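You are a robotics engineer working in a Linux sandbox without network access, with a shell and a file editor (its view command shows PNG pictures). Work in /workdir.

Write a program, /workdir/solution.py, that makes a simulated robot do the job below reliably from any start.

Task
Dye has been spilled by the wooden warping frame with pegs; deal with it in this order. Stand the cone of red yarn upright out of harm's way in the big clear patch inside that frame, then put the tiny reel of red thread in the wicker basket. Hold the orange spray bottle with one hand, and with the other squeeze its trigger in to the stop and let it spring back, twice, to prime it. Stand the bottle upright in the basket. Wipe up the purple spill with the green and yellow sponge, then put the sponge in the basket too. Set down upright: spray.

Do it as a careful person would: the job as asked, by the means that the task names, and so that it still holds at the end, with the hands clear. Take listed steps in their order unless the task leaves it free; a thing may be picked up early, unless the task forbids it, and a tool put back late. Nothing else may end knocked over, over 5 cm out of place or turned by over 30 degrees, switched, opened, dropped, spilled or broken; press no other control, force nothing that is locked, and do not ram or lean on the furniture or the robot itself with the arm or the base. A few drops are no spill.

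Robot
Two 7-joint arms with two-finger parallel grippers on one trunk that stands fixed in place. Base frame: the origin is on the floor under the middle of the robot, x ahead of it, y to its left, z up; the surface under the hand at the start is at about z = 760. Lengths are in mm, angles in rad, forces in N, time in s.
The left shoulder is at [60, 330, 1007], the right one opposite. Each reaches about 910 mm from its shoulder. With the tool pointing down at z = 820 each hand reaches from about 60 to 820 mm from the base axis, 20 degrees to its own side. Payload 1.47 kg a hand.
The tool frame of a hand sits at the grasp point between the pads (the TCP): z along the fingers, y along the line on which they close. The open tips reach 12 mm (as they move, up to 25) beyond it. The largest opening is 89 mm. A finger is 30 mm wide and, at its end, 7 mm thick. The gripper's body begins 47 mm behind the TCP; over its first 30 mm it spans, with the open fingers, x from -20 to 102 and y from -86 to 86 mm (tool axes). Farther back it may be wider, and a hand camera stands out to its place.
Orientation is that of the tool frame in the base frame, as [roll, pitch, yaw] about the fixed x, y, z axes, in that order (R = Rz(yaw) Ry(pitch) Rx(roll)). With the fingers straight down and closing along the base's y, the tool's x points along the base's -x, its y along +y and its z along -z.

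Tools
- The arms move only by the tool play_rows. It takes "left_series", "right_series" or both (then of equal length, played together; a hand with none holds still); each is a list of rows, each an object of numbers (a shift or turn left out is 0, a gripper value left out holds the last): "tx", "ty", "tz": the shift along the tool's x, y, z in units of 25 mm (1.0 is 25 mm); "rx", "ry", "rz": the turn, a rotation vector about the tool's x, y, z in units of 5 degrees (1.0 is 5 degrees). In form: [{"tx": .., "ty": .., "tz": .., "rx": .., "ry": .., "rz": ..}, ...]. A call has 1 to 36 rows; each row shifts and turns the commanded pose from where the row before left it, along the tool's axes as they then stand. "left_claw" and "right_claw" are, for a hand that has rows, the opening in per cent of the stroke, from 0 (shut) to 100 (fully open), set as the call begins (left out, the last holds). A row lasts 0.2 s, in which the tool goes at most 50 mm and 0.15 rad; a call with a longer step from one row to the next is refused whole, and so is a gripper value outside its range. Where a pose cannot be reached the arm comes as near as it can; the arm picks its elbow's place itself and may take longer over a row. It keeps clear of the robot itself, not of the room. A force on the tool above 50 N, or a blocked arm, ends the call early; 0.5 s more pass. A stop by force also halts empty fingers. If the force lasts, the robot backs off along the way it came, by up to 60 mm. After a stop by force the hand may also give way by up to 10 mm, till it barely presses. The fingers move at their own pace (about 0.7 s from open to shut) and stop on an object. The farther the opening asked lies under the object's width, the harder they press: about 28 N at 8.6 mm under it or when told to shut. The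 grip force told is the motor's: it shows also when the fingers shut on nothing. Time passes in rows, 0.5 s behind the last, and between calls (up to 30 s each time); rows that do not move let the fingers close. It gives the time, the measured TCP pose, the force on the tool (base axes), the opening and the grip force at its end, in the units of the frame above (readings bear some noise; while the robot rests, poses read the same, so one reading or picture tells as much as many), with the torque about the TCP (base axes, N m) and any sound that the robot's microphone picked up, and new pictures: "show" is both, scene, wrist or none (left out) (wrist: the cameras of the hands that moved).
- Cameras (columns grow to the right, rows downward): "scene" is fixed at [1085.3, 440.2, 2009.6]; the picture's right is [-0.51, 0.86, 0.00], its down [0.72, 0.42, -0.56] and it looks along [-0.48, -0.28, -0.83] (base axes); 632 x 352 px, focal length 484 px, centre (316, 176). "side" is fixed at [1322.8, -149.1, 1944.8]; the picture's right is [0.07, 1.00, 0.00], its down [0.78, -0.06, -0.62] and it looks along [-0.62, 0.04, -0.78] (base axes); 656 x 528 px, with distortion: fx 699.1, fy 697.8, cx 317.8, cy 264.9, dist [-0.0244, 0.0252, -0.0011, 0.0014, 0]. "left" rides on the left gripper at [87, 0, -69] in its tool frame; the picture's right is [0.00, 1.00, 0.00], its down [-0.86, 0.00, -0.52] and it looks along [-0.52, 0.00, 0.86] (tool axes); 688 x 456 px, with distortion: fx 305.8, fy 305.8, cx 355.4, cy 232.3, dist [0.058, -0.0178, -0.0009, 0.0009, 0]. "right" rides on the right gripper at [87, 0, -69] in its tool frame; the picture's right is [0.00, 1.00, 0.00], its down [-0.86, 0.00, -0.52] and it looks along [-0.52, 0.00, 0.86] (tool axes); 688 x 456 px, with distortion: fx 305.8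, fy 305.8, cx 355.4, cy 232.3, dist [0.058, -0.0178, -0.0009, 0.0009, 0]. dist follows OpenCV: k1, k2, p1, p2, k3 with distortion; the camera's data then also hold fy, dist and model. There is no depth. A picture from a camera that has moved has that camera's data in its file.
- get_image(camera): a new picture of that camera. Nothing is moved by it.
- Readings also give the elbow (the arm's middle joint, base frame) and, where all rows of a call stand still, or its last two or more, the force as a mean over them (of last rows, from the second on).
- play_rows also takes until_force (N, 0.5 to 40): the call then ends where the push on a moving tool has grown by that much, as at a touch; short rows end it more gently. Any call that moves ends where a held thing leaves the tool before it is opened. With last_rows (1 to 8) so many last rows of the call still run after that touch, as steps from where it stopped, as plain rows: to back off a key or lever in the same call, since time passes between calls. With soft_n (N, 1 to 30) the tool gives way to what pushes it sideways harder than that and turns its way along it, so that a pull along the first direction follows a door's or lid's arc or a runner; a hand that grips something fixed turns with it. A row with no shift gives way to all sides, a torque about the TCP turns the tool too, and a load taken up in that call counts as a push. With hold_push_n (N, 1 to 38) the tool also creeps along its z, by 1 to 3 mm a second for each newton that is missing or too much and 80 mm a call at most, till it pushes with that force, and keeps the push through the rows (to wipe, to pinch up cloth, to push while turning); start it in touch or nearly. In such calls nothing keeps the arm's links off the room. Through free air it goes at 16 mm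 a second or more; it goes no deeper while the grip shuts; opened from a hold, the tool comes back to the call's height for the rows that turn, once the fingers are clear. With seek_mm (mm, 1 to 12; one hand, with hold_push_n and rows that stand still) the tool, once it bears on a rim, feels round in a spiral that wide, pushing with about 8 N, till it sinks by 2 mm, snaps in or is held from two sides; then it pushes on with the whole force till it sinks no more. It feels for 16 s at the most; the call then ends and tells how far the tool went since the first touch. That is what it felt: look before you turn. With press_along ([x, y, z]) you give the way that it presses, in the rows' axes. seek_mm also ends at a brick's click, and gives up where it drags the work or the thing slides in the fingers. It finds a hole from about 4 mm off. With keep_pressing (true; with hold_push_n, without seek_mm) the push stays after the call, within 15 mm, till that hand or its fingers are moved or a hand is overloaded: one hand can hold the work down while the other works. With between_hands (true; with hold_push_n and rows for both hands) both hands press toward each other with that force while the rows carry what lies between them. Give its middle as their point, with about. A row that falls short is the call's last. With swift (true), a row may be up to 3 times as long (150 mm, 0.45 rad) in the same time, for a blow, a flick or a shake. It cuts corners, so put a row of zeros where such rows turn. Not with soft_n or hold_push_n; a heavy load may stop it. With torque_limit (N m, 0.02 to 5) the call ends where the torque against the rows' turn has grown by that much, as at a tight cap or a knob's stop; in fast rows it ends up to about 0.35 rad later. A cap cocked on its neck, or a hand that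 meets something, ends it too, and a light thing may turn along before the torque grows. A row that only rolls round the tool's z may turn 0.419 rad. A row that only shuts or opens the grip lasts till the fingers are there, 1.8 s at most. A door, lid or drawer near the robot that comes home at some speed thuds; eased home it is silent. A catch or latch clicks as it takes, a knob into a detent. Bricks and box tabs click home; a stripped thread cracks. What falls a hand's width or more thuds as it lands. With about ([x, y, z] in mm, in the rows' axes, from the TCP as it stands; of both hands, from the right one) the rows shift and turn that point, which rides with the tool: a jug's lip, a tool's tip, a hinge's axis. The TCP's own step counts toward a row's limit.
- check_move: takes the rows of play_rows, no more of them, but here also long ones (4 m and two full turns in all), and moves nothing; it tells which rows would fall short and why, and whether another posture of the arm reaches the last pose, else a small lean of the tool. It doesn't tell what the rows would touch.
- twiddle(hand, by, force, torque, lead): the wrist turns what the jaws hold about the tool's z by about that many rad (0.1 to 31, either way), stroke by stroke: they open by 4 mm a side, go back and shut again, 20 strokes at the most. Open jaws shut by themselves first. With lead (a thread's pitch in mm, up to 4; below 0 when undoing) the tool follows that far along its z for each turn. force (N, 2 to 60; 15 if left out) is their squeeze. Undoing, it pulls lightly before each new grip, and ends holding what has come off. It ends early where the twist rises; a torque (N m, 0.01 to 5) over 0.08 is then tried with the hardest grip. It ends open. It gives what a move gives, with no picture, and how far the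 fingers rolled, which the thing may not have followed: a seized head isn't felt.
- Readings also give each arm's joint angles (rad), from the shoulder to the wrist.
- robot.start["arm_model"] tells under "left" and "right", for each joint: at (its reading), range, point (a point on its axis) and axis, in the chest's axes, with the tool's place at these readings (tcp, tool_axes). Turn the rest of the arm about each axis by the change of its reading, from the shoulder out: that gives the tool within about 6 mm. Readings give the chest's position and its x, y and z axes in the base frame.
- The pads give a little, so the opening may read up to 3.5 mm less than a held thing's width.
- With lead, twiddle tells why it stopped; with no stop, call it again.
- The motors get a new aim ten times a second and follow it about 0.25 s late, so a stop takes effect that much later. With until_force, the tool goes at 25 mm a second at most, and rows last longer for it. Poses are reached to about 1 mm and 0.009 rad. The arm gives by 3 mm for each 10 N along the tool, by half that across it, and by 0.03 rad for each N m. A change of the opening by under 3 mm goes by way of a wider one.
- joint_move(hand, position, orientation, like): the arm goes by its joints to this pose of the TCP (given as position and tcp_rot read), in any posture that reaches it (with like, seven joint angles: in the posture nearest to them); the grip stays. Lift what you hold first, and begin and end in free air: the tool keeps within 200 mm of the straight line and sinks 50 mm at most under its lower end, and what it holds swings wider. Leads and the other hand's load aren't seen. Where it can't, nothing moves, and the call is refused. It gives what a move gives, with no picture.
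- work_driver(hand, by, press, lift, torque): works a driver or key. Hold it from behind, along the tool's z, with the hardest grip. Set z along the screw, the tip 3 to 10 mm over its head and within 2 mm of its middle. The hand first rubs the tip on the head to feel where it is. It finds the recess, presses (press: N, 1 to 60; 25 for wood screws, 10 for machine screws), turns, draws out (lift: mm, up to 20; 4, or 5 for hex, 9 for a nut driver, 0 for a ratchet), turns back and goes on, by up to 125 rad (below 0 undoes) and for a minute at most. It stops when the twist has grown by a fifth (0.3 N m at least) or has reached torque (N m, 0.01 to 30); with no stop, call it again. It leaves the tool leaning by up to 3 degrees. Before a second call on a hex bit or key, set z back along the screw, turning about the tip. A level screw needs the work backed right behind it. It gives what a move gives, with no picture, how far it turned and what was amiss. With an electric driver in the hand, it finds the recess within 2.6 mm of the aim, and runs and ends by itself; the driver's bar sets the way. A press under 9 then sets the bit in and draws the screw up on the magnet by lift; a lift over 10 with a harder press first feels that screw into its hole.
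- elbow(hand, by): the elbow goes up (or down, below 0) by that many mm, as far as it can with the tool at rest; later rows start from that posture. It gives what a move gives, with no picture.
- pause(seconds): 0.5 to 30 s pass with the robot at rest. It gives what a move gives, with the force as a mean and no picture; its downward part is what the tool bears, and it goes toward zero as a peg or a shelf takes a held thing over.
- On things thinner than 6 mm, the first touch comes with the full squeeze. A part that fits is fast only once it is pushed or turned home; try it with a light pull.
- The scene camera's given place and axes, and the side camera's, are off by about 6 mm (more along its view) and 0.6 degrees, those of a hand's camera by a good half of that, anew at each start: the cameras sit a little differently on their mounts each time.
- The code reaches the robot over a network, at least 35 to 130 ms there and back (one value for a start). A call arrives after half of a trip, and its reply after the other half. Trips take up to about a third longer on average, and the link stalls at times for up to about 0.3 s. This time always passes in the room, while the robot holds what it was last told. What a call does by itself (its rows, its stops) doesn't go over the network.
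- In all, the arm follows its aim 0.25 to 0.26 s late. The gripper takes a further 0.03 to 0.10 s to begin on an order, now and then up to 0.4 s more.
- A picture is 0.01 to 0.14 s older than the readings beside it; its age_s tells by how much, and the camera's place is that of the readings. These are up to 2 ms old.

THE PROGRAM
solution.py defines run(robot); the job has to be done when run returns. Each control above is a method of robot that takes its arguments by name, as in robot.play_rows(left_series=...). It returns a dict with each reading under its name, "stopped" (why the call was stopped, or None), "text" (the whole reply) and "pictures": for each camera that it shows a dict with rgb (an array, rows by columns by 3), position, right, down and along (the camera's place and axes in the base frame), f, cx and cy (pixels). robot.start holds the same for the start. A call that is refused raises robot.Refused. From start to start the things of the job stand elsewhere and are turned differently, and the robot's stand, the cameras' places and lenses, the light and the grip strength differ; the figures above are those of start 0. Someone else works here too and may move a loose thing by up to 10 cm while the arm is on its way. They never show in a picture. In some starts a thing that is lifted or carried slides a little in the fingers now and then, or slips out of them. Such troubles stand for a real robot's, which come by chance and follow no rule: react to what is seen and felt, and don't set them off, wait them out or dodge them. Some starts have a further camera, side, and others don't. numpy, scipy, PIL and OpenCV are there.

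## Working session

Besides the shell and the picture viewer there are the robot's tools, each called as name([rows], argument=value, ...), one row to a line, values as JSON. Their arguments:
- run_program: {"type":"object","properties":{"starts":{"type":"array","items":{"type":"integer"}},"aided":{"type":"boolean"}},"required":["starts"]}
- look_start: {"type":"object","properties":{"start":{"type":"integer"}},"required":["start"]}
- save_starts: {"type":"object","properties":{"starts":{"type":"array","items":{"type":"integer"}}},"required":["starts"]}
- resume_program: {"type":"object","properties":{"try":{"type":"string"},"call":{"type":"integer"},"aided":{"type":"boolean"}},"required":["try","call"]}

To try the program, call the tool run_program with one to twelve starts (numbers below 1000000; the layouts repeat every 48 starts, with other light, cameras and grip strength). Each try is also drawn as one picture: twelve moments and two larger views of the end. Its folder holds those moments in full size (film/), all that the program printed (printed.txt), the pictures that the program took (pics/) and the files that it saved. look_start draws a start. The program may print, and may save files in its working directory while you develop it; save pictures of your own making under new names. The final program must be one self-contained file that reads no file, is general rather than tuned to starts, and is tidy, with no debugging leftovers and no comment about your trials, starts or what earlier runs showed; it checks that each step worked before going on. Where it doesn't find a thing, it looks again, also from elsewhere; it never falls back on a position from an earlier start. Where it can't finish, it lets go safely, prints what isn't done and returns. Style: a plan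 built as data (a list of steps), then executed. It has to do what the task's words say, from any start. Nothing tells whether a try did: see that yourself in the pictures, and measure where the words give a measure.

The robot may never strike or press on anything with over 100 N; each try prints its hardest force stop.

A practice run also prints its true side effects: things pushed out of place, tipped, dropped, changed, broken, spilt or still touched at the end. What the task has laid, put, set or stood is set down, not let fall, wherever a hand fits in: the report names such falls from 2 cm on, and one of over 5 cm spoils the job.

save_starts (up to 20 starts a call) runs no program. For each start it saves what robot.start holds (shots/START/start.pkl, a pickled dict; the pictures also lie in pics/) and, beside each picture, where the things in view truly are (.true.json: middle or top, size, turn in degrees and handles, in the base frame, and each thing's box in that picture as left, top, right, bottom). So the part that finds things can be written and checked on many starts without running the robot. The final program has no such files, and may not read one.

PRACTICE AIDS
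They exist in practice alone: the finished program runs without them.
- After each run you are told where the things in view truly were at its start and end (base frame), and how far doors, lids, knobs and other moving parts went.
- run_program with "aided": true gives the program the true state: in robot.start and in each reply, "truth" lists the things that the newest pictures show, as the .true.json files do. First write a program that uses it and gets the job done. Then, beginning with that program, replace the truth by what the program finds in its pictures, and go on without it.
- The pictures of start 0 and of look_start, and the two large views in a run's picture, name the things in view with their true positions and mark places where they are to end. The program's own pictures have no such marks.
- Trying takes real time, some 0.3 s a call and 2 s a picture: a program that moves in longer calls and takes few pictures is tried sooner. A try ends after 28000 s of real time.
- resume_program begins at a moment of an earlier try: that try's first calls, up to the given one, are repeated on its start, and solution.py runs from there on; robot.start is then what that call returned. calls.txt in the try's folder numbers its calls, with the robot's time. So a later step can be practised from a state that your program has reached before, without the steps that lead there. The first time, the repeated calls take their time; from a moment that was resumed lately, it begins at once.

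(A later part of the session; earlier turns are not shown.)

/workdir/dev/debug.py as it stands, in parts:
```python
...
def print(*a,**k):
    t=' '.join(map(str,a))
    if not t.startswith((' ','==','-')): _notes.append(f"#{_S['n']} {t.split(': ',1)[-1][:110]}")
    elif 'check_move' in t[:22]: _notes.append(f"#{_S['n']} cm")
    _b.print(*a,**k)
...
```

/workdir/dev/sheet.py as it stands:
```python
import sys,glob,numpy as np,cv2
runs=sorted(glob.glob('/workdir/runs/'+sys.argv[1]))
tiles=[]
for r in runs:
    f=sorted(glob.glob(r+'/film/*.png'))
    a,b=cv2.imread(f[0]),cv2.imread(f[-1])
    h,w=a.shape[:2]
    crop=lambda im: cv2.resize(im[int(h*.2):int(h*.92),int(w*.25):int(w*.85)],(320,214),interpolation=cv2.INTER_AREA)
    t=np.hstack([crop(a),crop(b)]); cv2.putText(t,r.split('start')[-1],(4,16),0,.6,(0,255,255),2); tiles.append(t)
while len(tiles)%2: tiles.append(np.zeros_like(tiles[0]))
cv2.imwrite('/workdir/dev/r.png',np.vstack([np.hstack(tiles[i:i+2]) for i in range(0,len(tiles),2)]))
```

run_program(starts=[312,313,314,315,316,317,318,319,320,321,322,323])

```text
start 312: the program ran to its end; ended at 358 s after 190 calls; force stops 0; side effects: none; picture: runs/049_start312/film.png
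truly, at the start (base frame, mm): small yarn cone middle [490.0, 11.0, 847.0], turned -163.0 degrees; space inside the warping board top [750.0, 70.0, 760.0], turned -90.0 degrees; thread spool middle [329.0, -147.0, 781.0], turned -79.0 degrees; wicker basket middle [408.0, 248.0, 805.0], turned -2.0 degrees; stain remover spray middle [455.0, -348.0, 872.0], turned -90.0 degrees; stain remover spray trigger middle [455.0, -317.0, 940.0], turned to -0.0 degrees (shut 0.0, open 20.0); basket top [408.0, 248.0, 768.0], turned -2.0 degrees; sponge middle [311.0, 42.0, 776.0]
truly, at the end (base frame, mm): small yarn cone middle [741.0, 55.0, 848.0], turned -149.0 degrees; space inside the warping board top [750.0, 70.0, 760.0], turned -90.0 degrees; thread spool middle [447.0, 206.0, 789.0], turned -67.0 degrees; wicker basket middle [404.0, 248.0, 805.0], turned -3.0 degrees; stain remover spray middle [359.0, 222.0, 880.0], turned -49.0 degrees; stain remover spray trigger middle [339.0, 245.0, 948.0], turned to -0.0 degrees (shut 0.0, open 20.0); basket top [404.0, 248.0, 768.0], turned -3.0 degrees; sponge middle [425.0, 268.0, 784.0]; yarn scale tare button middle [594.0, 705.0, 781.0], slid to -0.0 (shut 0.0, open 2.0)
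truly, parts that move: stain remover spray trigger turns from 0 (shut) to 20 (open) degrees: -0 at the start, -0 to 20 on the way, -0 at the end; yarn scale tare button slides from 0 (shut) to 2 (open) mm: -0 at the start, -0 to -0 on the way, -0 at the end
stand the cone of red yarn in the frame's clear patch: the cone of red yarn touched something on its way
The job is done.

start 313: the program ran to its end; ended at 428 s after 258 calls; force stops 0; side effects: none; picture: runs/049_start313/film.png
truly, at the start (base frame, mm): small yarn cone middle [513.0, -41.0, 847.0], turned 87.0 degrees; space inside the warping board top [800.0, 20.0, 760.0], turned -90.0 degrees; thread spool middle [386.0, -330.0, 781.0], turned 112.0 degrees; wicker basket middle [468.0, 138.0, 805.0], turned 102.0 degrees; stain remover spray middle [506.0, -583.0, 872.0], turned 156.0 degrees; stain remover spray trigger middle [534.0, -596.0, 940.0], turned to -0.0 degrees (shut 0.0, open 20.0); basket top [468.0, 138.0, 768.0], turned 102.0 degrees; sponge middle [397.0, -98.0, 776.0]; taut yarn hank middle [676.0, -100.0, 813.0], turned -90.0 degrees
truly, at the end (base frame, mm): small yarn cone middle [795.0, -7.0, 847.0], turned 87.0 degrees; space inside the warping board top [800.0, 20.0, 760.0], turned -90.0 degrees; thread spool middle [496.0, 193.0, 789.0], turned 63.0 degrees; wicker basket middle [467.0, 143.0, 805.0], turned 101.0 degrees; stain remover spray middle [431.0, 180.0, 880.0], turned -124.0 degrees; stain remover spray trigger middle [448.0, 206.0, 948.0], turned to -0.0 degrees (shut 0.0, open 20.0); basket top [467.0, 143.0, 768.0], turned 101.0 degrees; sponge middle [490.0, 127.0, 784.0]
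truly, parts that move: stain remover spray trigger turns from 0 (shut) to 20 (open) degrees: -0 at the start, -0 to 20 on the way, -0 at the end
stand the cone of red yarn in the frame's clear patch: the cone of red yarn slid in the fingers
prime the spray bottle: the spray bottle slid in the fingers
prime the spray bottle: the spray bottle slid in the fingers
The job is done.

start 314: the program ran to its end; ended at 346 s after 189 calls; force stops 0; side effects: none; picture: runs/049_start314/film.png
truly, at the start (base frame, mm): small yarn cone middle [401.0, 105.0, 847.0], turned -21.0 degrees; space inside the warping board top [700.0, 120.0, 760.0], turned -90.0 degrees; thread spool middle [266.0, -147.0, 781.0], turned 36.0 degrees; wicker basket middle [313.0, 276.0, 805.0], turned 96.0 degrees; stain remover spray middle [249.0, -289.0, 872.0], turned 68.0 degrees; stain remover spray trigger middle [237.0, -317.0, 940.0], turned to -0.0 degrees (shut 0.0, open 20.0); basket top [313.0, 276.0, 768.0], turned 96.0 degrees; sponge middle [253.0, 9.0, 776.0]; taut yarn hank middle [576.0, 0.0, 813.0], turned -90.0 degrees
truly, at the end (base frame, mm): small yarn cone middle [681.0, 100.0, 847.0], turned -51.0 degrees; space inside the warping board top [700.0, 120.0, 760.0], turned -90.0 degrees; thread spool middle [276.0, 231.0, 789.0], turned -18.0 degrees; wicker basket middle [313.0, 276.0, 805.0], turned 96.0 degrees; stain remover spray middle [278.0, 311.0, 880.0], turned -129.0 degrees; stain remover spray trigger middle [297.0, 335.0, 948.0], turned to -0.0 degrees (shut 0.0, open 20.0); basket top [313.0, 276.0, 768.0], turned 96.0 degrees; sponge middle [335.0, 260.0, 784.0]; yarn scale tare button middle [544.0, 755.0, 781.0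], slid to -0.0 (shut 0.0, open 2.0)
truly, parts that move: stain remover spray trigger turns from 0 (shut) to 20 (open) degrees: -0 at the start, -0 to 20 on the way, -0 at the end; yarn scale tare button slides from 0 (shut) to 2 (open) mm: -0 at the start, -0 to -0 on the way, -0 at the end
The job is done.

start 315: the program ran to its end; ended at 352 s after 192 calls; force stops 0; side effects: none; picture: runs/049_start315/film.png
truly, at the start (base frame, mm): small yarn cone middle [305.0, -114.0, 847.0], turned 126.0 degrees; space inside the warping board top [750.0, 70.0, 760.0], turned -90.0 degrees; thread spool middle [487.0, -214.0, 781.0], turned -152.0 degrees; wicker basket middle [379.0, 201.0, 805.0], turned -99.0 degrees; stain remover spray middle [315.0, -260.0, 872.0], turned -154.0 degrees; stain remover spray trigger middle [342.0, -246.0, 940.0], turned to -0.0 degrees (shut 0.0, open 20.0); basket top [379.0, 201.0, 768.0], turned -99.0 degrees; sponge middle [324.0, 16.0, 776.0]; taut yarn hank middle [626.0, -50.0, 813.0], turned -90.0 degrees
truly, at the end (base frame, mm): small yarn cone middle [736.0, 50.0, 847.0], turned 156.0 degrees; space inside the warping board top [750.0, 70.0, 760.0], turned -90.0 degrees; thread spool middle [421.0, 236.0, 789.0], turned 124.0 degrees; wicker basket middle [379.0, 201.0, 805.0], turned -99.0 degrees; stain remover spray middle [354.0, 241.0, 880.0], turned -144.0 degrees; stain remover spray trigger middle [379.0, 259.0, 948.0], turned to -0.0 degrees (shut 0.0, open 20.0); basket top [379.0, 201.0, 768.0], turned -99.0 degrees; sponge middle [393.0, 179.0, 784.0]; yarn scale tare button middle [594.0, 705.0, 781.0], slid to -0.0 (shut 0.0, open 2.0)
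truly, parts that move: stain remover spray trigger turns from 0 (shut) to 20 (open) degrees: -0 at the start, -0 to 20 on the way, -0 at the end; yarn scale tare button slides from 0 (shut) to 2 (open) mm: -0 at the start, -0 to -0 on the way, -0 at the end
The job is done.

start 316: the program ran to its end; ended at 346 s after 191 calls; force stops 0; side effects: none; picture: runs/049_start316/film.png
truly, at the start (base frame, mm): small yarn cone middle [536.0, 3.0, 847.0], turned 111.0 degrees; space inside the warping board top [800.0, 70.0, 760.0], turned -90.0 degrees; thread spool middle [395.0, -329.0, 781.0], turned -141.0 degrees; wicker basket middle [437.0, 239.0, 805.0], turned -131.0 degrees; stain remover spray middle [465.0, -232.0, 872.0], turned -111.0 degrees; stain remover spray trigger middle [476.0, -203.0, 940.0], turned to -0.0 degrees (shut 0.0, open 20.0); basket top [437.0, 239.0, 768.0], turned -131.0 degrees; sponge middle [362.0, 5.0, 776.0]
truly, at the end (base frame, mm): small yarn cone middle [793.0, 38.0, 847.0], turned 125.0 degrees; space inside the warping board top [800.0, 70.0, 760.0], turned -90.0 degrees; thread spool middle [487.0, 242.0, 789.0], turned 124.0 degrees; wicker basket middle [437.0, 239.0, 805.0], turned -131.0 degrees; stain remover spray middle [439.0, 288.0, 880.0], turned -176.0 degrees; stain remover spray trigger middle [470.0, 290.0, 948.0], turned to -0.0 degrees (shut 0.0, open 20.0); basket top [437.0, 239.0, 768.0], turned -131.0 degrees; sponge middle [437.0, 214.0, 784.0]
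truly, parts that move: stain remover spray trigger turns from 0 (shut) to 20 (open) degrees: -0 at the start, -0 to 20 on the way, -0 at the end
The job is done.

start 317: the program ran to its end; ended at 390 s after 219 calls; force stops 0; side effects: none; picture: runs/049_start317/film.png
truly, at the start (base frame, mm): small yarn cone middle [528.0, -15.0, 847.0], turned -104.0 degrees; space inside the warping board top [800.0, 20.0, 760.0], turned -90.0 degrees; thread spool middle [369.0, -80.0, 781.0], turned -138.0 degrees; wicker basket middle [444.0, 177.0, 805.0], turned 7.0 degrees; stain remover spray middle [456.0, -540.0, 872.0], turned 147.0 degrees; stain remover spray trigger middle [482.0, -556.0, 940.0], turned to -0.0 degrees (shut 0.0, open 20.0); basket top [444.0, 177.0, 768.0], turned 7.0 degrees; sponge middle [425.0, -271.0, 776.0]
truly, at the end (base frame, mm): small yarn cone middle [791.0, 5.0, 848.0], turned -105.0 degrees; space inside the warping board top [800.0, 20.0, 760.0], turned -90.0 degrees; thread spool middle [486.0, 140.0, 789.0], turned -116.0 degrees; wicker basket middle [444.0, 176.0, 805.0], turned 7.0 degrees; stain remover spray middle [424.0, 130.0, 880.0], turned 142.0 degrees; stain remover spray trigger middle [448.0, 111.0, 948.0], turned to -0.0 degrees (shut 0.0, open 20.0); basket top [444.0, 176.0, 768.0], turned 7.0 degrees; sponge middle [462.0, 199.0, 784.0]
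truly, parts that move: stain remover spray trigger turns from 0 (shut) to 20 (open) degrees: -0 at the start, -0 to 20 on the way, -0 at the end
The job is done.

start 318: the program ran to its end; ended at 387 s after 212 calls; force stops 0; side effects: none; picture: runs/049_start318/film.png
truly, at the start (base frame, mm): small yarn cone middle [470.0, 3.0, 847.0], turned 38.0 degrees; space inside the warping board top [750.0, 20.0, 760.0], turned -90.0 degrees; thread spool middle [456.0, -244.0, 781.0], turned 144.0 degrees; wicker basket middle [353.0, 203.0, 805.0], turned 175.0 degrees; stain remover spray middle [484.0, -532.0, 872.0], turned 131.0 degrees; stain remover spray trigger middle [505.0, -556.0, 940.0], turned to -0.0 degrees (shut 0.0, open 20.0); basket top [353.0, 203.0, 768.0], turned 175.0 degrees; sponge middle [385.0, -247.0, 776.0]; taut yarn hank middle [626.0, -100.0, 813.0], turned -90.0 degrees
truly, at the end (base frame, mm): small yarn cone middle [743.0, 2.0, 848.0], turned 53.0 degrees; space inside the warping board top [750.0, 20.0, 760.0], turned -90.0 degrees; thread spool middle [396.0, 241.0, 789.0], turned -178.0 degrees; wicker basket middle [353.0, 203.0, 805.0], turned 175.0 degrees; stain remover spray middle [312.0, 234.0, 880.0], turned 40.0 degrees; stain remover spray trigger middle [288.0, 214.0, 948.0], turned to -0.0 degrees (shut 0.0, open 20.0); basket top [353.0, 203.0, 768.0], turned 175.0 degrees; sponge middle [371.0, 182.0, 784.0]
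truly, parts that move: stain remover spray trigger turns from 0 (shut) to 20 (open) degrees: -0 at the start, -0 to 20 on the way, -0 at the end; yarn scale tare button slides from 0 (shut) to 2 (open) mm: -0 at the start, -0 to -0 on the way, -0 at the end
prime the spray bottle: the spray bottle slid in the fingers
The job is done.

start 319: the program ran to its end; ended at 342 s after 193 calls; force stops 0; side effects: none; picture: runs/049_start319/film.png
truly, at the start (base frame, mm): small yarn cone middle [423.0, 42.0, 847.0], turned 41.0 degrees; space inside the warping board top [700.0, 70.0, 760.0], turned -90.0 degrees; thread spool middle [231.0, 68.0, 781.0], turned -54.0 degrees; wicker basket middle [325.0, 258.0, 805.0], turned 28.0 degrees; stain remover spray middle [286.0, -226.0, 872.0], turned 30.0 degrees; stain remover spray trigger middle [259.0, -242.0, 940.0], turned to -0.0 degrees (shut 0.0, open 20.0); basket top [325.0, 258.0, 768.0], turned 28.0 degrees; sponge middle [291.0, -63.0, 776.0]; taut yarn hank middle [576.0, -50.0, 813.0], turned -90.0 degrees
truly, at the end (base frame, mm): small yarn cone middle [689.0, 44.0, 847.0], turned 86.0 degrees; thread spool middle [311.0, 202.0, 789.0], turned 82.0 degrees; wicker basket middle [324.0, 257.0, 805.0], turned 28.0 degrees; stain remover spray middle [277.0, 278.0, 880.0], turned -106.0 degrees; stain remover spray trigger middle [285.0, 308.0, 948.0], turned to -0.0 degrees (shut 0.0, open 20.0); basket top [324.0, 257.0, 768.0], turned 28.0 degrees; sponge middle [350.0, 251.0, 784.0]
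truly, parts that move: stain remover spray trigger turns from 0 (shut) to 20 (open) degrees: -0 at the start, -0 to 20 on the way, -0 at the end; yarn scale tare button slides from 0 (shut) to 2 (open) mm: -0 at the start, -0 to -0 on the way, -0 at the end
The job is done.

start 320: the program ran to its end; ended at 374 s after 208 calls; force stops 0; side effects: none; picture: runs/049_start320/film.png
truly, at the start (base frame, mm): small yarn cone middle [526.0, 26.0, 847.0], turned 103.0 degrees; space inside the warping board top [800.0, 70.0, 760.0], turned -90.0 degrees; thread spool middle [390.0, -122.0, 781.0], turned 112.0 degrees; wicker basket middle [410.0, 216.0, 805.0], turned 167.0 degrees; stain remover spray middle [401.0, -407.0, 872.0], turned 159.0 degrees; stain remover spray trigger middle [429.0, -418.0, 940.0], turned to -0.0 degrees (shut 0.0, open 20.0); basket top [410.0, 216.0, 768.0], turned 167.0 degrees; sponge middle [399.0, 15.0, 776.0]; taut yarn hank middle [676.0, -50.0, 813.0], turned -90.0 degrees
truly, at the end (base frame, mm): small yarn cone middle [798.0, 53.0, 847.0], turned 117.0 degrees; space inside the warping board top [800.0, 70.0, 760.0], turned -90.0 degrees; thread spool middle [444.0, 167.0, 789.0], turned 110.0 degrees; wicker basket middle [410.0, 216.0, 805.0], turned 167.0 degrees; stain remover spray middle [372.0, 183.0, 880.0], turned 123.0 degrees; stain remover spray trigger middle [388.0, 158.0, 948.0], turned to -0.0 degrees (shut 0.0, open 20.0); basket top [410.0, 216.0, 768.0], turned 167.0 degrees; sponge middle [432.0, 232.0, 784.0]
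truly, parts that move: stain remover spray trigger turns from 0 (shut) to 20 (open) degrees: -0 at the start, -0 to 20 on the way, -0 at the end
The job is done.

start 321: the program ran to its end; ended at 343 s after 190 calls; force stops 0; side effects: none; picture: runs/049_start321/film.png
truly, at the start (base frame, mm): small yarn cone middle [427.0, 54.0, 847.0], turned -97.0 degrees; space inside the warping board top [700.0, 70.0, 760.0], turned -90.0 degrees; thread spool middle [292.0, -59.0, 781.0], turned 115.0 degrees; wicker basket middle [360.0, 230.0, 805.0], turned -90.0 degrees; stain remover spray middle [361.0, -327.0, 872.0], turned 121.0 degrees; stain remover spray trigger middle [377.0, -354.0, 940.0], turned to -0.0 degrees (shut 0.0, open 20.0); basket top [360.0, 230.0, 768.0], turned -90.0 degrees; sponge middle [326.0, 73.0, 776.0]; taut yarn hank middle [576.0, -50.0, 813.0], turned -90.0 degrees
truly, at the end (base frame, mm): small yarn cone middle [686.0, 49.0, 848.0], turned -53.0 degrees; space inside the warping board top [700.0, 70.0, 760.0], turned -90.0 degrees; thread spool middle [319.0, 191.0, 789.0], turned 72.0 degrees; wicker basket middle [356.0, 230.0, 805.0], turned -89.0 degrees; stain remover spray middle [312.0, 251.0, 880.0], turned 45.0 degrees; stain remover spray trigger middle [291.0, 229.0, 948.0], turned to -0.0 degrees (shut 0.0, open 20.0); basket top [356.0, 230.0, 768.0], turned -89.0 degrees; sponge middle [377.0, 213.0, 785.0]
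truly, parts that move: stain remover spray trigger turns from 0 (shut) to 20 (open) degrees: -0 at the start, -0 to 20 on the way, -0 at the end; yarn scale tare button slides from 0 (shut) to 2 (open) mm: -0 at the start, -0 to -0 on the way, -0 at the end
The job is done.

start 322: the program ran to its end; ended at 354 s after 191 calls; force stops 0; side effects: none; picture: runs/049_start322/film.png
truly, at the start (base frame, mm): small yarn cone middle [507.0, 20.0, 847.0], turned -112.0 degrees; space inside the warping board top [800.0, 70.0, 760.0], turned -90.0 degrees; thread spool middle [468.0, -331.0, 781.0], turned 63.0 degrees; wicker basket middle [381.0, 218.0, 805.0], turned 88.0 degrees; stain remover spray middle [556.0, -374.0, 872.0], turned -39.0 degrees; stain remover spray trigger middle [533.0, -354.0, 940.0], turned to -0.0 degrees (shut 0.0, open 20.0); basket top [381.0, 218.0, 768.0], turned 88.0 degrees; sponge middle [384.0, -39.0, 776.0]; taut yarn hank middle [676.0, -50.0, 813.0], turned -90.0 degrees
truly, at the end (base frame, mm): small yarn cone middle [789.0, 49.0, 848.0], turned -97.0 degrees; space inside the warping board top [800.0, 70.0, 760.0], turned -90.0 degrees; thread spool middle [417.0, 254.0, 789.0], turned -174.0 degrees; wicker basket middle [380.0, 218.0, 805.0], turned 88.0 degrees; stain remover spray middle [338.0, 250.0, 880.0], turned 43.0 degrees; stain remover spray trigger middle [315.0, 229.0, 948.0], turned to -0.0 degrees (shut 0.0, open 20.0); basket top [380.0, 218.0, 768.0], turned 88.0 degrees; sponge middle [400.0, 198.0, 784.0]
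truly, parts that move: stain remover spray trigger turns from 0 (shut) to 20 (open) degrees: -0 at the start, -0 to 20 on the way, -0 at the end
The job is done.

start 323: the program ran to its end; ended at 396 s after 209 calls; force stops 0; side effects: none; picture: runs/049_start323/film.png
truly, at the start (base frame, mm): small yarn cone middle [475.0, 24.0, 847.0], turned 90.0 degrees; space inside the warping board top [750.0, 70.0, 760.0], turned -90.0 degrees; thread spool middle [309.0, -288.0, 781.0], turned -16.0 degrees; wicker basket middle [354.0, 228.0, 805.0], turned -167.0 degrees; stain remover spray middle [452.0, -379.0, 872.0], turned -30.0 degrees; stain remover spray trigger middle [425.0, -363.0, 940.0], turned to -0.0 degrees (shut 0.0, open 20.0); basket top [354.0, 228.0, 768.0], turned -167.0 degrees; sponge middle [343.0, 35.0, 776.0]; taut yarn hank middle [626.0, -50.0, 813.0], turned -90.0 degrees
truly, at the end (base frame, mm): small yarn cone middle [736.0, 49.0, 848.0], turned 90.0 degrees; space inside the warping board top [750.0, 70.0, 760.0], turned -90.0 degrees; thread spool middle [399.0, 198.0, 789.0], turned 95.0 degrees; wicker basket middle [354.0, 228.0, 805.0], turned -167.0 degrees; stain remover spray middle [318.0, 189.0, 880.0], turned -32.0 degrees; stain remover spray trigger middle [292.0, 205.0, 948.0], turned to -0.0 degrees (shut 0.0, open 20.0); basket top [354.0, 228.0, 768.0], turned -167.0 degrees; sponge middle [369.0, 251.0, 784.0]
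truly, parts that move: stain remover spray trigger turns from 0 (shut) to 20 (open) degrees: -0 at the start, -0 to 20 on the way, -0 at the end; yarn scale tare button slides from 0 (shut) to 2 (open) mm: -0 at the start, -0 to -0 on the way, -0 at the end
The job is done.
```

```bash
cd /workdir/dev; python3 sheet.py '049_*'; python3 -c "
from PIL import Image; print(Image.open('r.png').size)"; cmp ../solution.py final_049.py && echo "final in place"
```

```text
(1280, 1284)
final in place
```

View /workdir/dev/r.png

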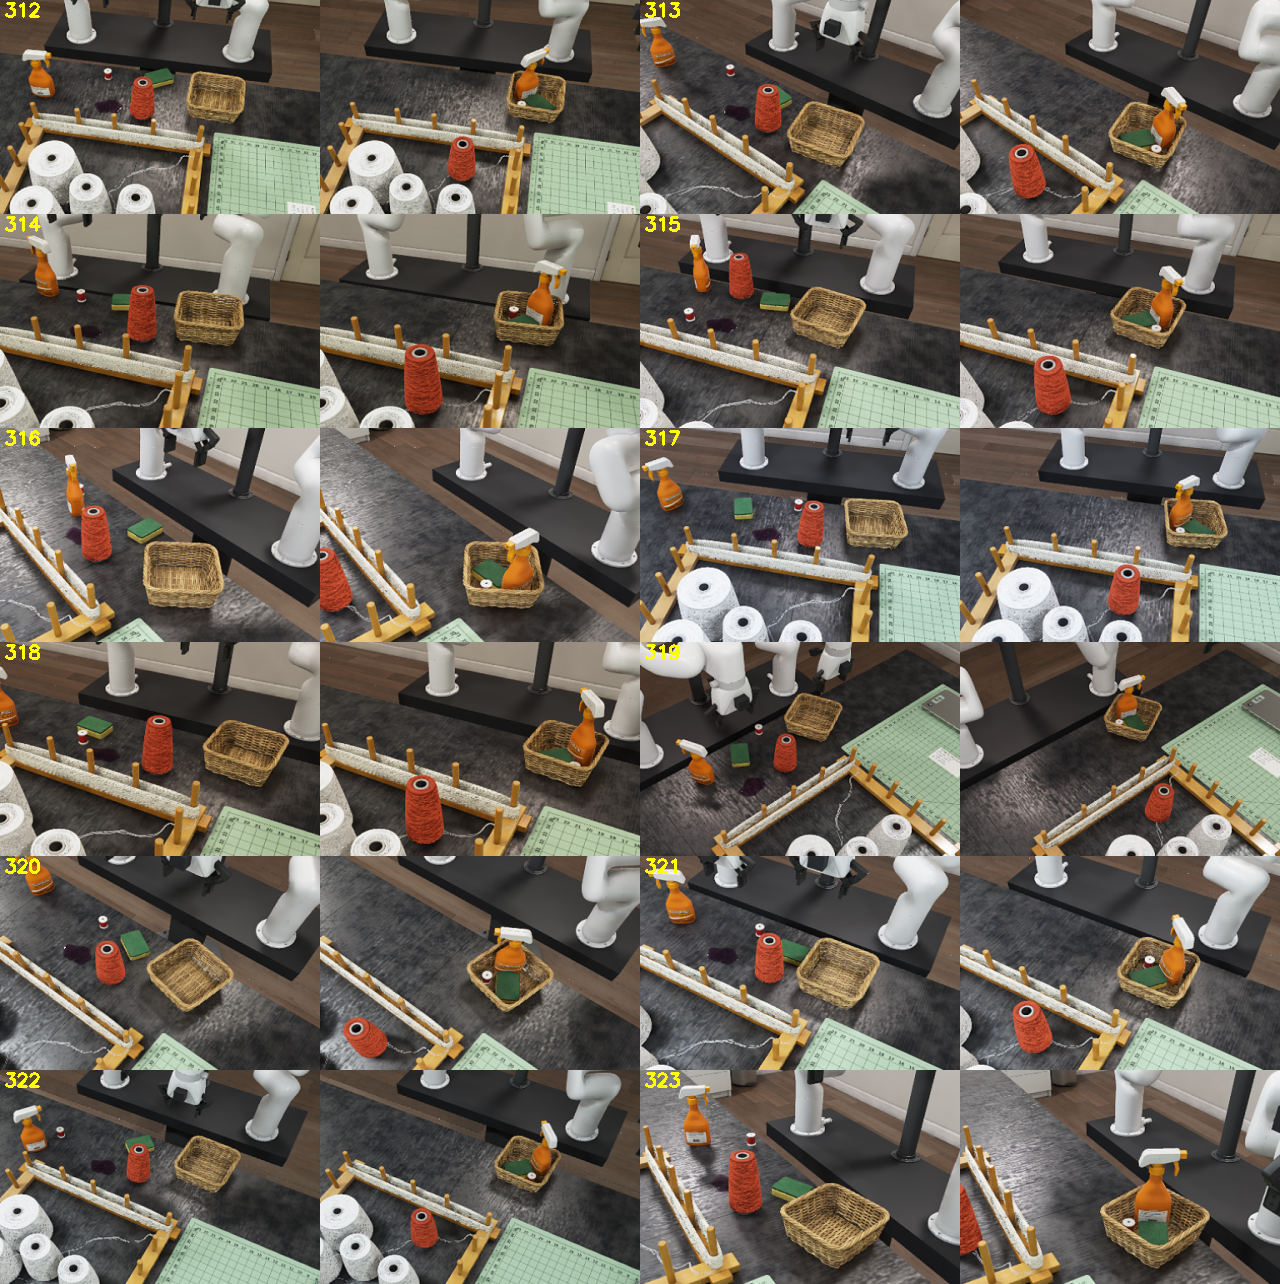

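run_program(starts=[324,325,326,327,328,329,330,331,332,333,334,335])

```text
start 324: the program ran to its end; ended at 330 s after 188 calls; force stops 0; side effects: none; picture: runs/050_start324/film.png
truly, at the start (base frame, mm): small yarn cone middle [550.0, 30.0, 847.0], turned -90.0 degrees; space inside the warping board top [800.0, 70.0, 760.0], turned -90.0 degrees; thread spool middle [337.0, -8.0, 781.0], turned 5.0 degrees; wicker basket middle [420.0, 236.0, 805.0], turned -146.0 degrees; stain remover spray middle [399.0, -209.0, 872.0], turned -27.0 degrees; stain remover spray trigger middle [372.0, -195.0, 940.0], turned to -0.0 degrees (shut 0.0, open 20.0); basket top [420.0, 236.0, 768.0], turned -146.0 degrees; sponge middle [427.0, 9.0, 776.0]; taut yarn hank middle [676.0, -50.0, 813.0], turned -90.0 degrees
truly, at the end (base frame, mm): small yarn cone middle [792.0, 58.0, 847.0], turned -76.0 degrees; space inside the warping board top [800.0, 70.0, 760.0], turned -90.0 degrees; thread spool middle [408.0, 178.0, 789.0], turned -97.0 degrees; wicker basket middle [419.0, 235.0, 805.0], turned -146.0 degrees; stain remover spray middle [370.0, 251.0, 880.0], turned -100.0 degrees; stain remover spray trigger middle [375.0, 281.0, 948.0], turned to -0.0 degrees (shut 0.0, open 20.0); basket top [419.0, 235.0, 768.0], turned -146.0 degrees; sponge middle [445.0, 229.0, 784.0]
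truly, parts that move: stain remover spray trigger turns from 0 (shut) to 20 (open) degrees: -0 at the start, -0 to 20 on the way, -0 at the end
stand the cone of red yarn in the frame's clear patch: the cone of red yarn slid in the fingers
The job is done.

start 325: the program ran to its end; ended at 401 s after 216 calls; force stops 0; side effects: none; picture: runs/050_start325/film.png
truly, at the start (base frame, mm): small yarn cone middle [455.0, 35.0, 847.0], turned 68.0 degrees; space inside the warping board top [750.0, 70.0, 760.0], turned -90.0 degrees; thread spool middle [334.0, -257.0, 781.0], turned 175.0 degrees; wicker basket middle [376.0, 251.0, 805.0], turned 80.0 degrees; stain remover spray middle [469.0, -517.0, 872.0], turned 112.0 degrees; stain remover spray trigger middle [481.0, -545.0, 940.0], turned to -0.0 degrees (shut 0.0, open 20.0); basket top [376.0, 251.0, 768.0], turned 80.0 degrees; sponge middle [311.0, 32.0, 776.0]; taut yarn hank middle [626.0, -50.0, 813.0], turned -90.0 degrees
truly, at the end (base frame, mm): small yarn cone middle [737.0, 49.0, 848.0], turned 68.0 degrees; space inside the warping board top [750.0, 70.0, 760.0], turned -90.0 degrees; thread spool middle [407.0, 205.0, 789.0], turned -172.0 degrees; wicker basket middle [376.0, 251.0, 805.0], turned 80.0 degrees; stain remover spray middle [339.0, 216.0, 880.0], turned 124.0 degrees; stain remover spray trigger middle [356.0, 190.0, 948.0], turned to -0.0 degrees (shut 0.0, open 20.0); basket top [376.0, 251.0, 768.0], turned 80.0 degrees; sponge middle [399.0, 267.0, 784.0]
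truly, parts that move: stain remover spray trigger turns from 0 (shut) to 20 (open) degrees: -0 at the start, -0 to 20 on the way, -0 at the end; yarn scale tare button slides from 0 (shut) to 2 (open) mm: -0 at the start, -0 to -0 on the way, -0 at the end
The job is done.

start 326: the program ran to its end; ended at 385 s after 223 calls; force stops 0; side effects: none; picture: runs/050_start326/film.png
truly, at the start (base frame, mm): small yarn cone middle [428.0, 115.0, 847.0], turned -164.0 degrees; space inside the warping board top [700.0, 120.0, 760.0], turned -90.0 degrees; thread spool middle [306.0, -299.0, 781.0], turned -143.0 degrees; wicker basket middle [312.0, 308.0, 805.0], turned 178.0 degrees; stain remover spray middle [314.0, -95.0, 872.0], turned 18.0 degrees; stain remover spray trigger middle [285.0, -104.0, 940.0], turned to -0.0 degrees (shut 0.0, open 20.0); basket top [312.0, 308.0, 768.0], turned 178.0 degrees; sponge middle [294.0, 72.0, 776.0]; taut yarn hank middle [576.0, 0.0, 813.0], turned -90.0 degrees
truly, at the end (base frame, mm): small yarn cone middle [682.0, 94.0, 847.0], turned -116.0 degrees; space inside the warping board top [700.0, 120.0, 760.0], turned -90.0 degrees; thread spool middle [268.0, 266.0, 789.0], turned 96.0 degrees; wicker basket middle [310.0, 309.0, 805.0], turned 179.0 degrees; stain remover spray middle [267.0, 341.0, 880.0], turned 43.0 degrees; stain remover spray trigger middle [245.0, 320.0, 948.0], turned to -0.0 degrees (shut 0.0, open 20.0); basket top [310.0, 309.0, 768.0], turned 179.0 degrees; sponge middle [330.0, 292.0, 784.0]
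truly, parts that move: stain remover spray trigger turns from 0 (shut) to 20 (open) degrees: -0 at the start, -0 to 20 on the way, -0 at the end; yarn scale tare button slides from 0 (shut) to 2 (open) mm: -0 at the start, -0 to -0 on the way, -0 at the end
stand the cone of red yarn in the frame's clear patch: the cone of red yarn slid in the fingers
The job is done.

start 327: the program ran to its end; ended at 340 s after 194 calls; force stops 0; side effects: none; picture: runs/050_start327/film.png
truly, at the start (base frame, mm): small yarn cone middle [455.0, 16.0, 847.0], turned -160.0 degrees; space inside the warping board top [700.0, 70.0, 760.0], turned -90.0 degrees; thread spool middle [437.0, -226.0, 781.0], turned -65.0 degrees; wicker basket middle [358.0, 215.0, 805.0], turned 11.0 degrees; stain remover spray middle [443.0, -337.0, 872.0], turned 70.0 degrees; stain remover spray trigger middle [432.0, -366.0, 940.0], turned to -0.0 degrees (shut 0.0, open 20.0); basket top [358.0, 215.0, 768.0], turned 11.0 degrees; sponge middle [329.0, -38.0, 776.0]; taut yarn hank middle [576.0, -50.0, 813.0], turned -90.0 degrees
truly, at the end (base frame, mm): small yarn cone middle [683.0, 52.0, 847.0], turned -145.0 degrees; space inside the warping board top [700.0, 70.0, 760.0], turned -90.0 degrees; thread spool middle [393.0, 261.0, 789.0], turned 29.0 degrees; wicker basket middle [358.0, 215.0, 805.0], turned 11.0 degrees; stain remover spray middle [315.0, 234.0, 880.0], turned 56.0 degrees; stain remover spray trigger middle [298.0, 208.0, 948.0], turned to -0.0 degrees (shut 0.0, open 20.0); basket top [358.0, 215.0, 768.0], turned 11.0 degrees; sponge middle [382.0, 199.0, 784.0]
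truly, parts that move: stain remover spray trigger turns from 0 (shut) to 20 (open) degrees: -0 at the start, -0 to 20 on the way, -0 at the end
stand the cone of red yarn in the frame's clear patch: the cone of red yarn slid in the fingers
The job is done.

start 328: the program ran to its end; ended at 440 s after 244 calls; force stops 0; side effects: none; picture: runs/050_start328/film.png
truly, at the start (base frame, mm): small yarn cone middle [500.0, 54.0, 847.0], turned -151.0 degrees; space inside the warping board top [750.0, 70.0, 760.0], turned -90.0 degrees; thread spool middle [400.0, -312.0, 781.0], turned 158.0 degrees; wicker basket middle [351.0, 260.0, 805.0], turned -179.0 degrees; stain remover spray middle [480.0, -277.0, 872.0], turned 71.0 degrees; stain remover spray trigger middle [470.0, -306.0, 940.0], turned to -0.0 degrees (shut 0.0, open 20.0); basket top [351.0, 260.0, 768.0], turned -179.0 degrees; sponge middle [327.0, 28.0, 776.0]; taut yarn hank middle [626.0, -50.0, 813.0], turned -90.0 degrees; yarn snippet middle [738.0, 55.0, 761.0]; yarn end middle [756.0, 57.0, 770.0]; yarn end middle [762.0, 82.0, 769.0]
truly, at the end (base frame, mm): small yarn cone middle [739.0, 49.0, 848.0], turned -134.0 degrees; space inside the warping board top [750.0, 70.0, 760.0], turned -90.0 degrees; thread spool middle [384.0, 301.0, 782.0], turned 140.0 degrees; wicker basket middle [351.0, 260.0, 805.0], turned -179.0 degrees; stain remover spray middle [307.0, 288.0, 880.0], turned 46.0 degrees; stain remover spray trigger middle [286.0, 267.0, 948.0], turned to -0.0 degrees (shut 0.0, open 20.0); basket top [351.0, 260.0, 768.0], turned -179.0 degrees; sponge middle [368.0, 240.0, 784.0]; yarn scale tare button middle [594.0, 705.0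, 781.0], slid to -0.0 (shut 0.0, open 2.0)
truly, parts that move: stain remover spray trigger turns from 0 (shut) to 20 (open) degrees: -0 at the start, -0 to 20 on the way, -0 at the end; yarn scale tare button slides from 0 (shut) to 2 (open) mm: -0 at the start, -0 to -0 on the way, -0 at the end
stand the cone of red yarn in the frame's clear patch: the cone of red yarn slid in the fingers
put the reel of red thread in the basket: the reel of red thread slipped out of the fingers
put the reel of red thread in the basket: the reel of red thread slipped out of the fingers
The job is done.

start 329: the program ran to its end; ended at 343 s after 199 calls; force stops 0; side effects: none; picture: runs/050_start329/film.png
truly, at the start (base frame, mm): small yarn cone middle [525.0, 125.0, 847.0], turned -8.0 degrees; space inside the warping board top [800.0, 120.0, 760.0], turned -90.0 degrees; thread spool middle [462.0, -191.0, 781.0], turned 151.0 degrees; wicker basket middle [388.0, 307.0, 805.0], turned -173.0 degrees; stain remover spray middle [440.0, -316.0, 872.0], turned -178.0 degrees; stain remover spray trigger middle [471.0, -315.0, 940.0], turned to -0.0 degrees (shut 0.0, open 20.0); basket top [388.0, 307.0, 768.0], turned -173.0 degrees; sponge middle [388.0, -41.0, 776.0]
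truly, at the end (base frame, mm): small yarn cone middle [785.0, 100.0, 848.0], turned 20.0 degrees; space inside the warping board top [800.0, 120.0, 760.0], turned -90.0 degrees; thread spool middle [347.0, 262.0, 789.0], turned 82.0 degrees; wicker basket middle [387.0, 307.0, 805.0], turned -173.0 degrees; stain remover spray middle [351.0, 346.0, 880.0], turned -128.0 degrees; stain remover spray trigger middle [369.0, 370.0, 948.0], turned to -0.0 degrees (shut 0.0, open 20.0); basket top [387.0, 307.0, 768.0], turned -173.0 degrees; sponge middle [409.0, 291.0, 784.0]
truly, parts that move: stain remover spray trigger turns from 0 (shut) to 20 (open) degrees: -0 at the start, -0 to 20 on the way, -0 at the end
stand the cone of red yarn in the frame's clear patch: the cone of red yarn slid in the fingers
The job is done.

start 330: the program ran to its end; ended at 454 s after 236 calls; force stops 0; side effects: none; picture: runs/050_start330/film.png
truly, at the start (base frame, mm): small yarn cone middle [335.0, -167.0, 847.0], turned 124.0 degrees; space inside the warping board top [750.0, 20.0, 760.0], turned -90.0 degrees; thread spool middle [349.0, -257.0, 781.0], turned -173.0 degrees; wicker basket middle [347.0, 199.0, 805.0], turned -168.0 degrees; stain remover spray middle [441.0, -431.0, 872.0], turned 33.0 degrees; stain remover spray trigger middle [415.0, -448.0, 940.0], turned to -0.0 degrees (shut 0.0, open 20.0); basket top [347.0, 199.0, 768.0], turned -168.0 degrees; sponge middle [494.0, 14.0, 776.0]; taut yarn hank middle [626.0, -100.0, 813.0], turned -90.0 degrees
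truly, at the end (base frame, mm): small yarn cone middle [742.0, -8.0, 847.0], turned 34.0 degrees; space inside the warping board top [750.0, 20.0, 760.0], turned -90.0 degrees; thread spool middle [377.0, 246.0, 789.0], turned 100.0 degrees; wicker basket middle [347.0, 199.0, 805.0], turned -168.0 degrees; stain remover spray middle [299.0, 216.0, 880.0], turned 57.0 degrees; stain remover spray trigger middle [282.0, 190.0, 948.0], turned to -0.0 degrees (shut 0.0, open 20.0); basket top [347.0, 199.0, 768.0], turned -168.0 degrees; sponge middle [367.0, 184.0, 784.0]; yarn scale tare button middle [594.0, 655.0, 781.0], slid to -0.0 (shut 0.0, open 2.0)
truly, parts that move: stain remover spray trigger turns from 0 (shut) to 20 (open) degrees: -0 at the start, -0 to 20 on the way, -0 at the end; yarn scale tare button slides from 0 (shut) to 2 (open) mm: -0 at the start, -0 to -0 on the way, -0 at the end
put the reel of red thread in the basket: the reel of red thread slipped out of the fingers
prime the spray bottle: the spray bottle touched something on its way
The job is done.

start 331: the program ran to its end; ended at 363 s after 193 calls; force stops 0; side effects: none; picture: runs/050_start331/film.png
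truly, at the start (base frame, mm): small yarn cone middle [407.0, 5.0, 847.0], turned -115.0 degrees; space inside the warping board top [700.0, 70.0, 760.0], turned -90.0 degrees; thread spool middle [319.0, -173.0, 781.0], turned -173.0 degrees; wicker basket middle [347.0, 201.0, 805.0], turned 5.0 degrees; stain remover spray middle [404.0, -322.0, 872.0], turned 67.0 degrees; stain remover spray trigger middle [391.0, -350.0, 940.0], turned to -0.0 degrees (shut 0.0, open 20.0); basket top [347.0, 201.0, 768.0], turned 5.0 degrees; sponge middle [250.0, -170.0, 776.0]; taut yarn hank middle [576.0, -50.0, 813.0], turned -90.0 degrees; yarn snippet middle [688.0, 55.0, 761.0]; yarn end middle [706.0, 57.0, 770.0]; yarn end middle [712.0, 82.0, 769.0]
truly, at the end (base frame, mm): small yarn cone middle [681.0, 48.0, 847.0], turned -115.0 degrees; space inside the warping board top [700.0, 70.0, 760.0], turned -90.0 degrees; thread spool middle [380.0, 247.0, 789.0], turned 59.0 degrees; wicker basket middle [345.0, 201.0, 805.0], turned 5.0 degrees; stain remover spray middle [310.0, 238.0, 880.0], turned -131.0 degrees; stain remover spray trigger middle [330.0, 261.0, 948.0], turned to -0.0 degrees (shut 0.0, open 20.0); basket top [345.0, 201.0, 768.0], turned 5.0 degrees; sponge middle [366.0, 183.0, 784.0]
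truly, parts that move: stain remover spray trigger turns from 0 (shut) to 20 (open) degrees: -0 at the start, -0 to 20 on the way, -0 at the end
The job is done.

start 332: the program ran to its end; ended at 363 s after 195 calls; force stops 0; side effects: none; picture: runs/050_start332/film.png
truly, at the start (base frame, mm): small yarn cone middle [474.0, 5.0, 847.0], turned 111.0 degrees; space inside the warping board top [750.0, 70.0, 760.0], turned -90.0 degrees; thread spool middle [302.0, -131.0, 781.0], turned 47.0 degrees; wicker basket middle [350.0, 216.0, 805.0], turned -6.0 degrees; stain remover spray middle [418.0, -435.0, 872.0], turned -111.0 degrees; stain remover spray trigger middle [429.0, -406.0, 940.0], turned to -0.0 degrees (shut 0.0, open 20.0); basket top [350.0, 216.0, 768.0], turned -6.0 degrees; sponge middle [323.0, 41.0, 776.0]; taut yarn hank middle [626.0, -50.0, 813.0], turned -90.0 degrees
truly, at the end (base frame, mm): small yarn cone middle [749.0, 53.0, 848.0], turned 141.0 degrees; space inside the warping board top [750.0, 70.0, 760.0], turned -90.0 degrees; thread spool middle [305.0, 178.0, 789.0], turned -36.0 degrees; wicker basket middle [350.0, 216.0, 805.0], turned -6.0 degrees; stain remover spray middle [325.0, 260.0, 880.0], turned -142.0 degrees; stain remover spray trigger middle [349.0, 279.0, 948.0], turned to -0.0 degrees (shut 0.0, open 20.0); basket top [350.0, 216.0, 768.0], turned -6.0 degrees; sponge middle [368.0, 197.0, 784.0]
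truly, parts that move: stain remover spray trigger turns from 0 (shut) to 20 (open) degrees: -0 at the start, -0 to 20 on the way, -0 at the end; yarn scale tare button slides from 0 (shut) to 2 (open) mm: -0 at the start, -0 to -0 on the way, -0 at the end
The job is done.

start 333: the program ran to its end; ended at 342 s after 191 calls; force stops 0; side effects: none; picture: runs/050_start333/film.png
truly, at the start (base frame, mm): small yarn cone middle [499.0, 102.0, 847.0], turned -32.0 degrees; space inside the warping board top [800.0, 120.0, 760.0], turned -90.0 degrees; thread spool middle [459.0, -124.0, 781.0], turned 9.0 degrees; wicker basket middle [392.0, 309.0, 805.0], turned 167.0 degrees; stain remover spray middle [375.0, -283.0, 872.0], turned 6.0 degrees; stain remover spray trigger middle [344.0, -286.0, 940.0], turned to -0.0 degrees (shut 0.0, open 20.0); basket top [392.0, 309.0, 768.0], turned 167.0 degrees; sponge middle [351.0, 57.0, 776.0]; taut yarn hank middle [676.0, 0.0, 813.0], turned -90.0 degrees
truly, at the end (base frame, mm): small yarn cone middle [789.0, 98.0, 848.0], turned -18.0 degrees; space inside the warping board top [800.0, 120.0, 760.0], turned -90.0 degrees; thread spool middle [425.0, 262.0, 789.0], turned -4.0 degrees; wicker basket middle [392.0, 309.0, 805.0], turned 167.0 degrees; stain remover spray middle [354.0, 273.0, 880.0], turned 122.0 degrees; stain remover spray trigger middle [370.0, 247.0, 948.0], turned to -0.0 degrees (shut 0.0, open 20.0); basket top [392.0, 309.0, 768.0], turned 167.0 degrees; sponge middle [414.0, 324.0, 784.0]
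truly, parts that move: stain remover spray trigger turns from 0 (shut) to 20 (open) degrees: -0 at the start, -0 to 20 on the way, -0 at the end
The job is done.

start 334: the program ran to its end; ended at 340 s after 198 calls; force stops 0; side effects: none; picture: runs/050_start334/film.png
truly, at the start (base frame, mm): small yarn cone middle [457.0, 99.0, 847.0], turned -129.0 degrees; space inside the warping board top [700.0, 120.0, 760.0], turned -90.0 degrees; thread spool middle [327.0, -218.0, 781.0], turned 63.0 degrees; wicker basket middle [310.0, 306.0, 805.0], turned 161.0 degrees; stain remover spray middle [318.0, -120.0, 872.0], turned 167.0 degrees; stain remover spray trigger middle [348.0, -127.0, 940.0], turned to -0.0 degrees (shut 0.0, open 20.0); basket top [310.0, 306.0, 768.0], turned 161.0 degrees; sponge middle [313.0, 83.0, 776.0]; taut yarn hank middle [576.0, 0.0, 813.0], turned -90.0 degrees
truly, at the end (base frame, mm): small yarn cone middle [683.0, 102.0, 847.0], turned -114.0 degrees; space inside the warping board top [700.0, 120.0, 760.0], turned -90.0 degrees; thread spool middle [284.0, 350.0, 789.0], turned 120.0 degrees; wicker basket middle [310.0, 306.0, 805.0], turned 161.0 degrees; stain remover spray middle [274.0, 273.0, 880.0], turned 116.0 degrees; stain remover spray trigger middle [288.0, 246.0, 948.0], turned to -0.0 degrees (shut 0.0, open 20.0); basket top [310.0, 306.0, 768.0], turned 161.0 degrees; sponge middle [333.0, 320.0, 784.0]; yarn scale tare button middle [544.0, 755.0, 781.0], slid to -0.0 (shut 0.0, open 2.0)
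truly, parts that move: stain remover spray trigger turns from 0 (shut) to 20 (open) degrees: -0 at the start, -0 to 20 on the way, -0 at the end; yarn scale tare button slides from 0 (shut) to 2 (open) mm: -0 at the start, -0 to -0 on the way, -0 at the end
prime the spray bottle: the spray bottle slid in the fingers
The job is done.

start 335: the program ran to its end; ended at 343 s after 193 calls; force stops 0; side effects: none; picture: runs/050_start335/film.png
truly, at the start (base frame, mm): small yarn cone middle [481.0, 56.0, 847.0], turned -12.0 degrees; space inside the warping board top [750.0, 70.0, 760.0], turned -90.0 degrees; thread spool middle [293.0, -112.0, 781.0], turned 91.0 degrees; wicker basket middle [398.0, 224.0, 805.0], turned 85.0 degrees; stain remover spray middle [455.0, -363.0, 872.0], turned -14.0 degrees; stain remover spray trigger middle [425.0, -355.0, 940.0], turned to -0.0 degrees (shut 0.0, open 20.0); basket top [398.0, 224.0, 768.0], turned 85.0 degrees; sponge middle [376.0, -4.0, 776.0]; taut yarn hank middle [626.0, -50.0, 813.0], turned -90.0 degrees
truly, at the end (base frame, mm): small yarn cone middle [737.0, 50.0, 847.0], turned -12.0 degrees; space inside the warping board top [750.0, 70.0, 760.0], turned -90.0 degrees; thread spool middle [356.0, 189.0, 789.0], turned 10.0 degrees; wicker basket middle [398.0, 227.0, 805.0], turned 84.0 degrees; stain remover spray middle [378.0, 273.0, 880.0], turned -140.0 degrees; stain remover spray trigger middle [402.0, 293.0, 948.0], turned to -0.0 degrees (shut 0.0, open 20.0); basket top [398.0, 227.0, 768.0], turned 84.0 degrees; sponge middle [416.0, 207.0, 784.0]
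truly, parts that move: stain remover spray trigger turns from 0 (shut) to 20 (open) degrees: -0 at the start, -0 to 20 on the way, -0 at the end; yarn scale tare button slides from 0 (shut) to 2 (open) mm: -0 at the start, -0 to -0 on the way, -0 at the end
The job is done.
```

```bash
cd /workdir/dev; python3 sheet.py '050_*'; cmp ../solution.py final_049.py && echo "final in place"; cd ..; grep -H -v "job is done" runs/049_*/printed.txt runs/050_*/printed.txt | sed -E 's,runs/[0-9]+_start([0-9]+)/printed.txt:[^:]*: ,\1 ,' | sort | uniq -c
```

```text
final in place
      1 312 the cone of red yarn touched something on its way
      1 313 the cone of red yarn slid in the fingers
      2 313 the spray bottle slid in the fingers
      1 318 the spray bottle slid in the fingers
      1 324 the cone of red yarn slid in the fingers
      1 326 the cone of red yarn slid in the fingers
      1 327 the cone of red yarn slid in the fingers
      1 328 the cone of red yarn slid in the fingers
      2 328 the reel of red thread slipped out of the fingers
      1 329 the cone of red yarn slid in the fingers
      1 330 the reel of red thread slipped out of the fingers
      1 330 the spray bottle touched something on its way
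      1 334 the spray bottle slid in the fingers
```

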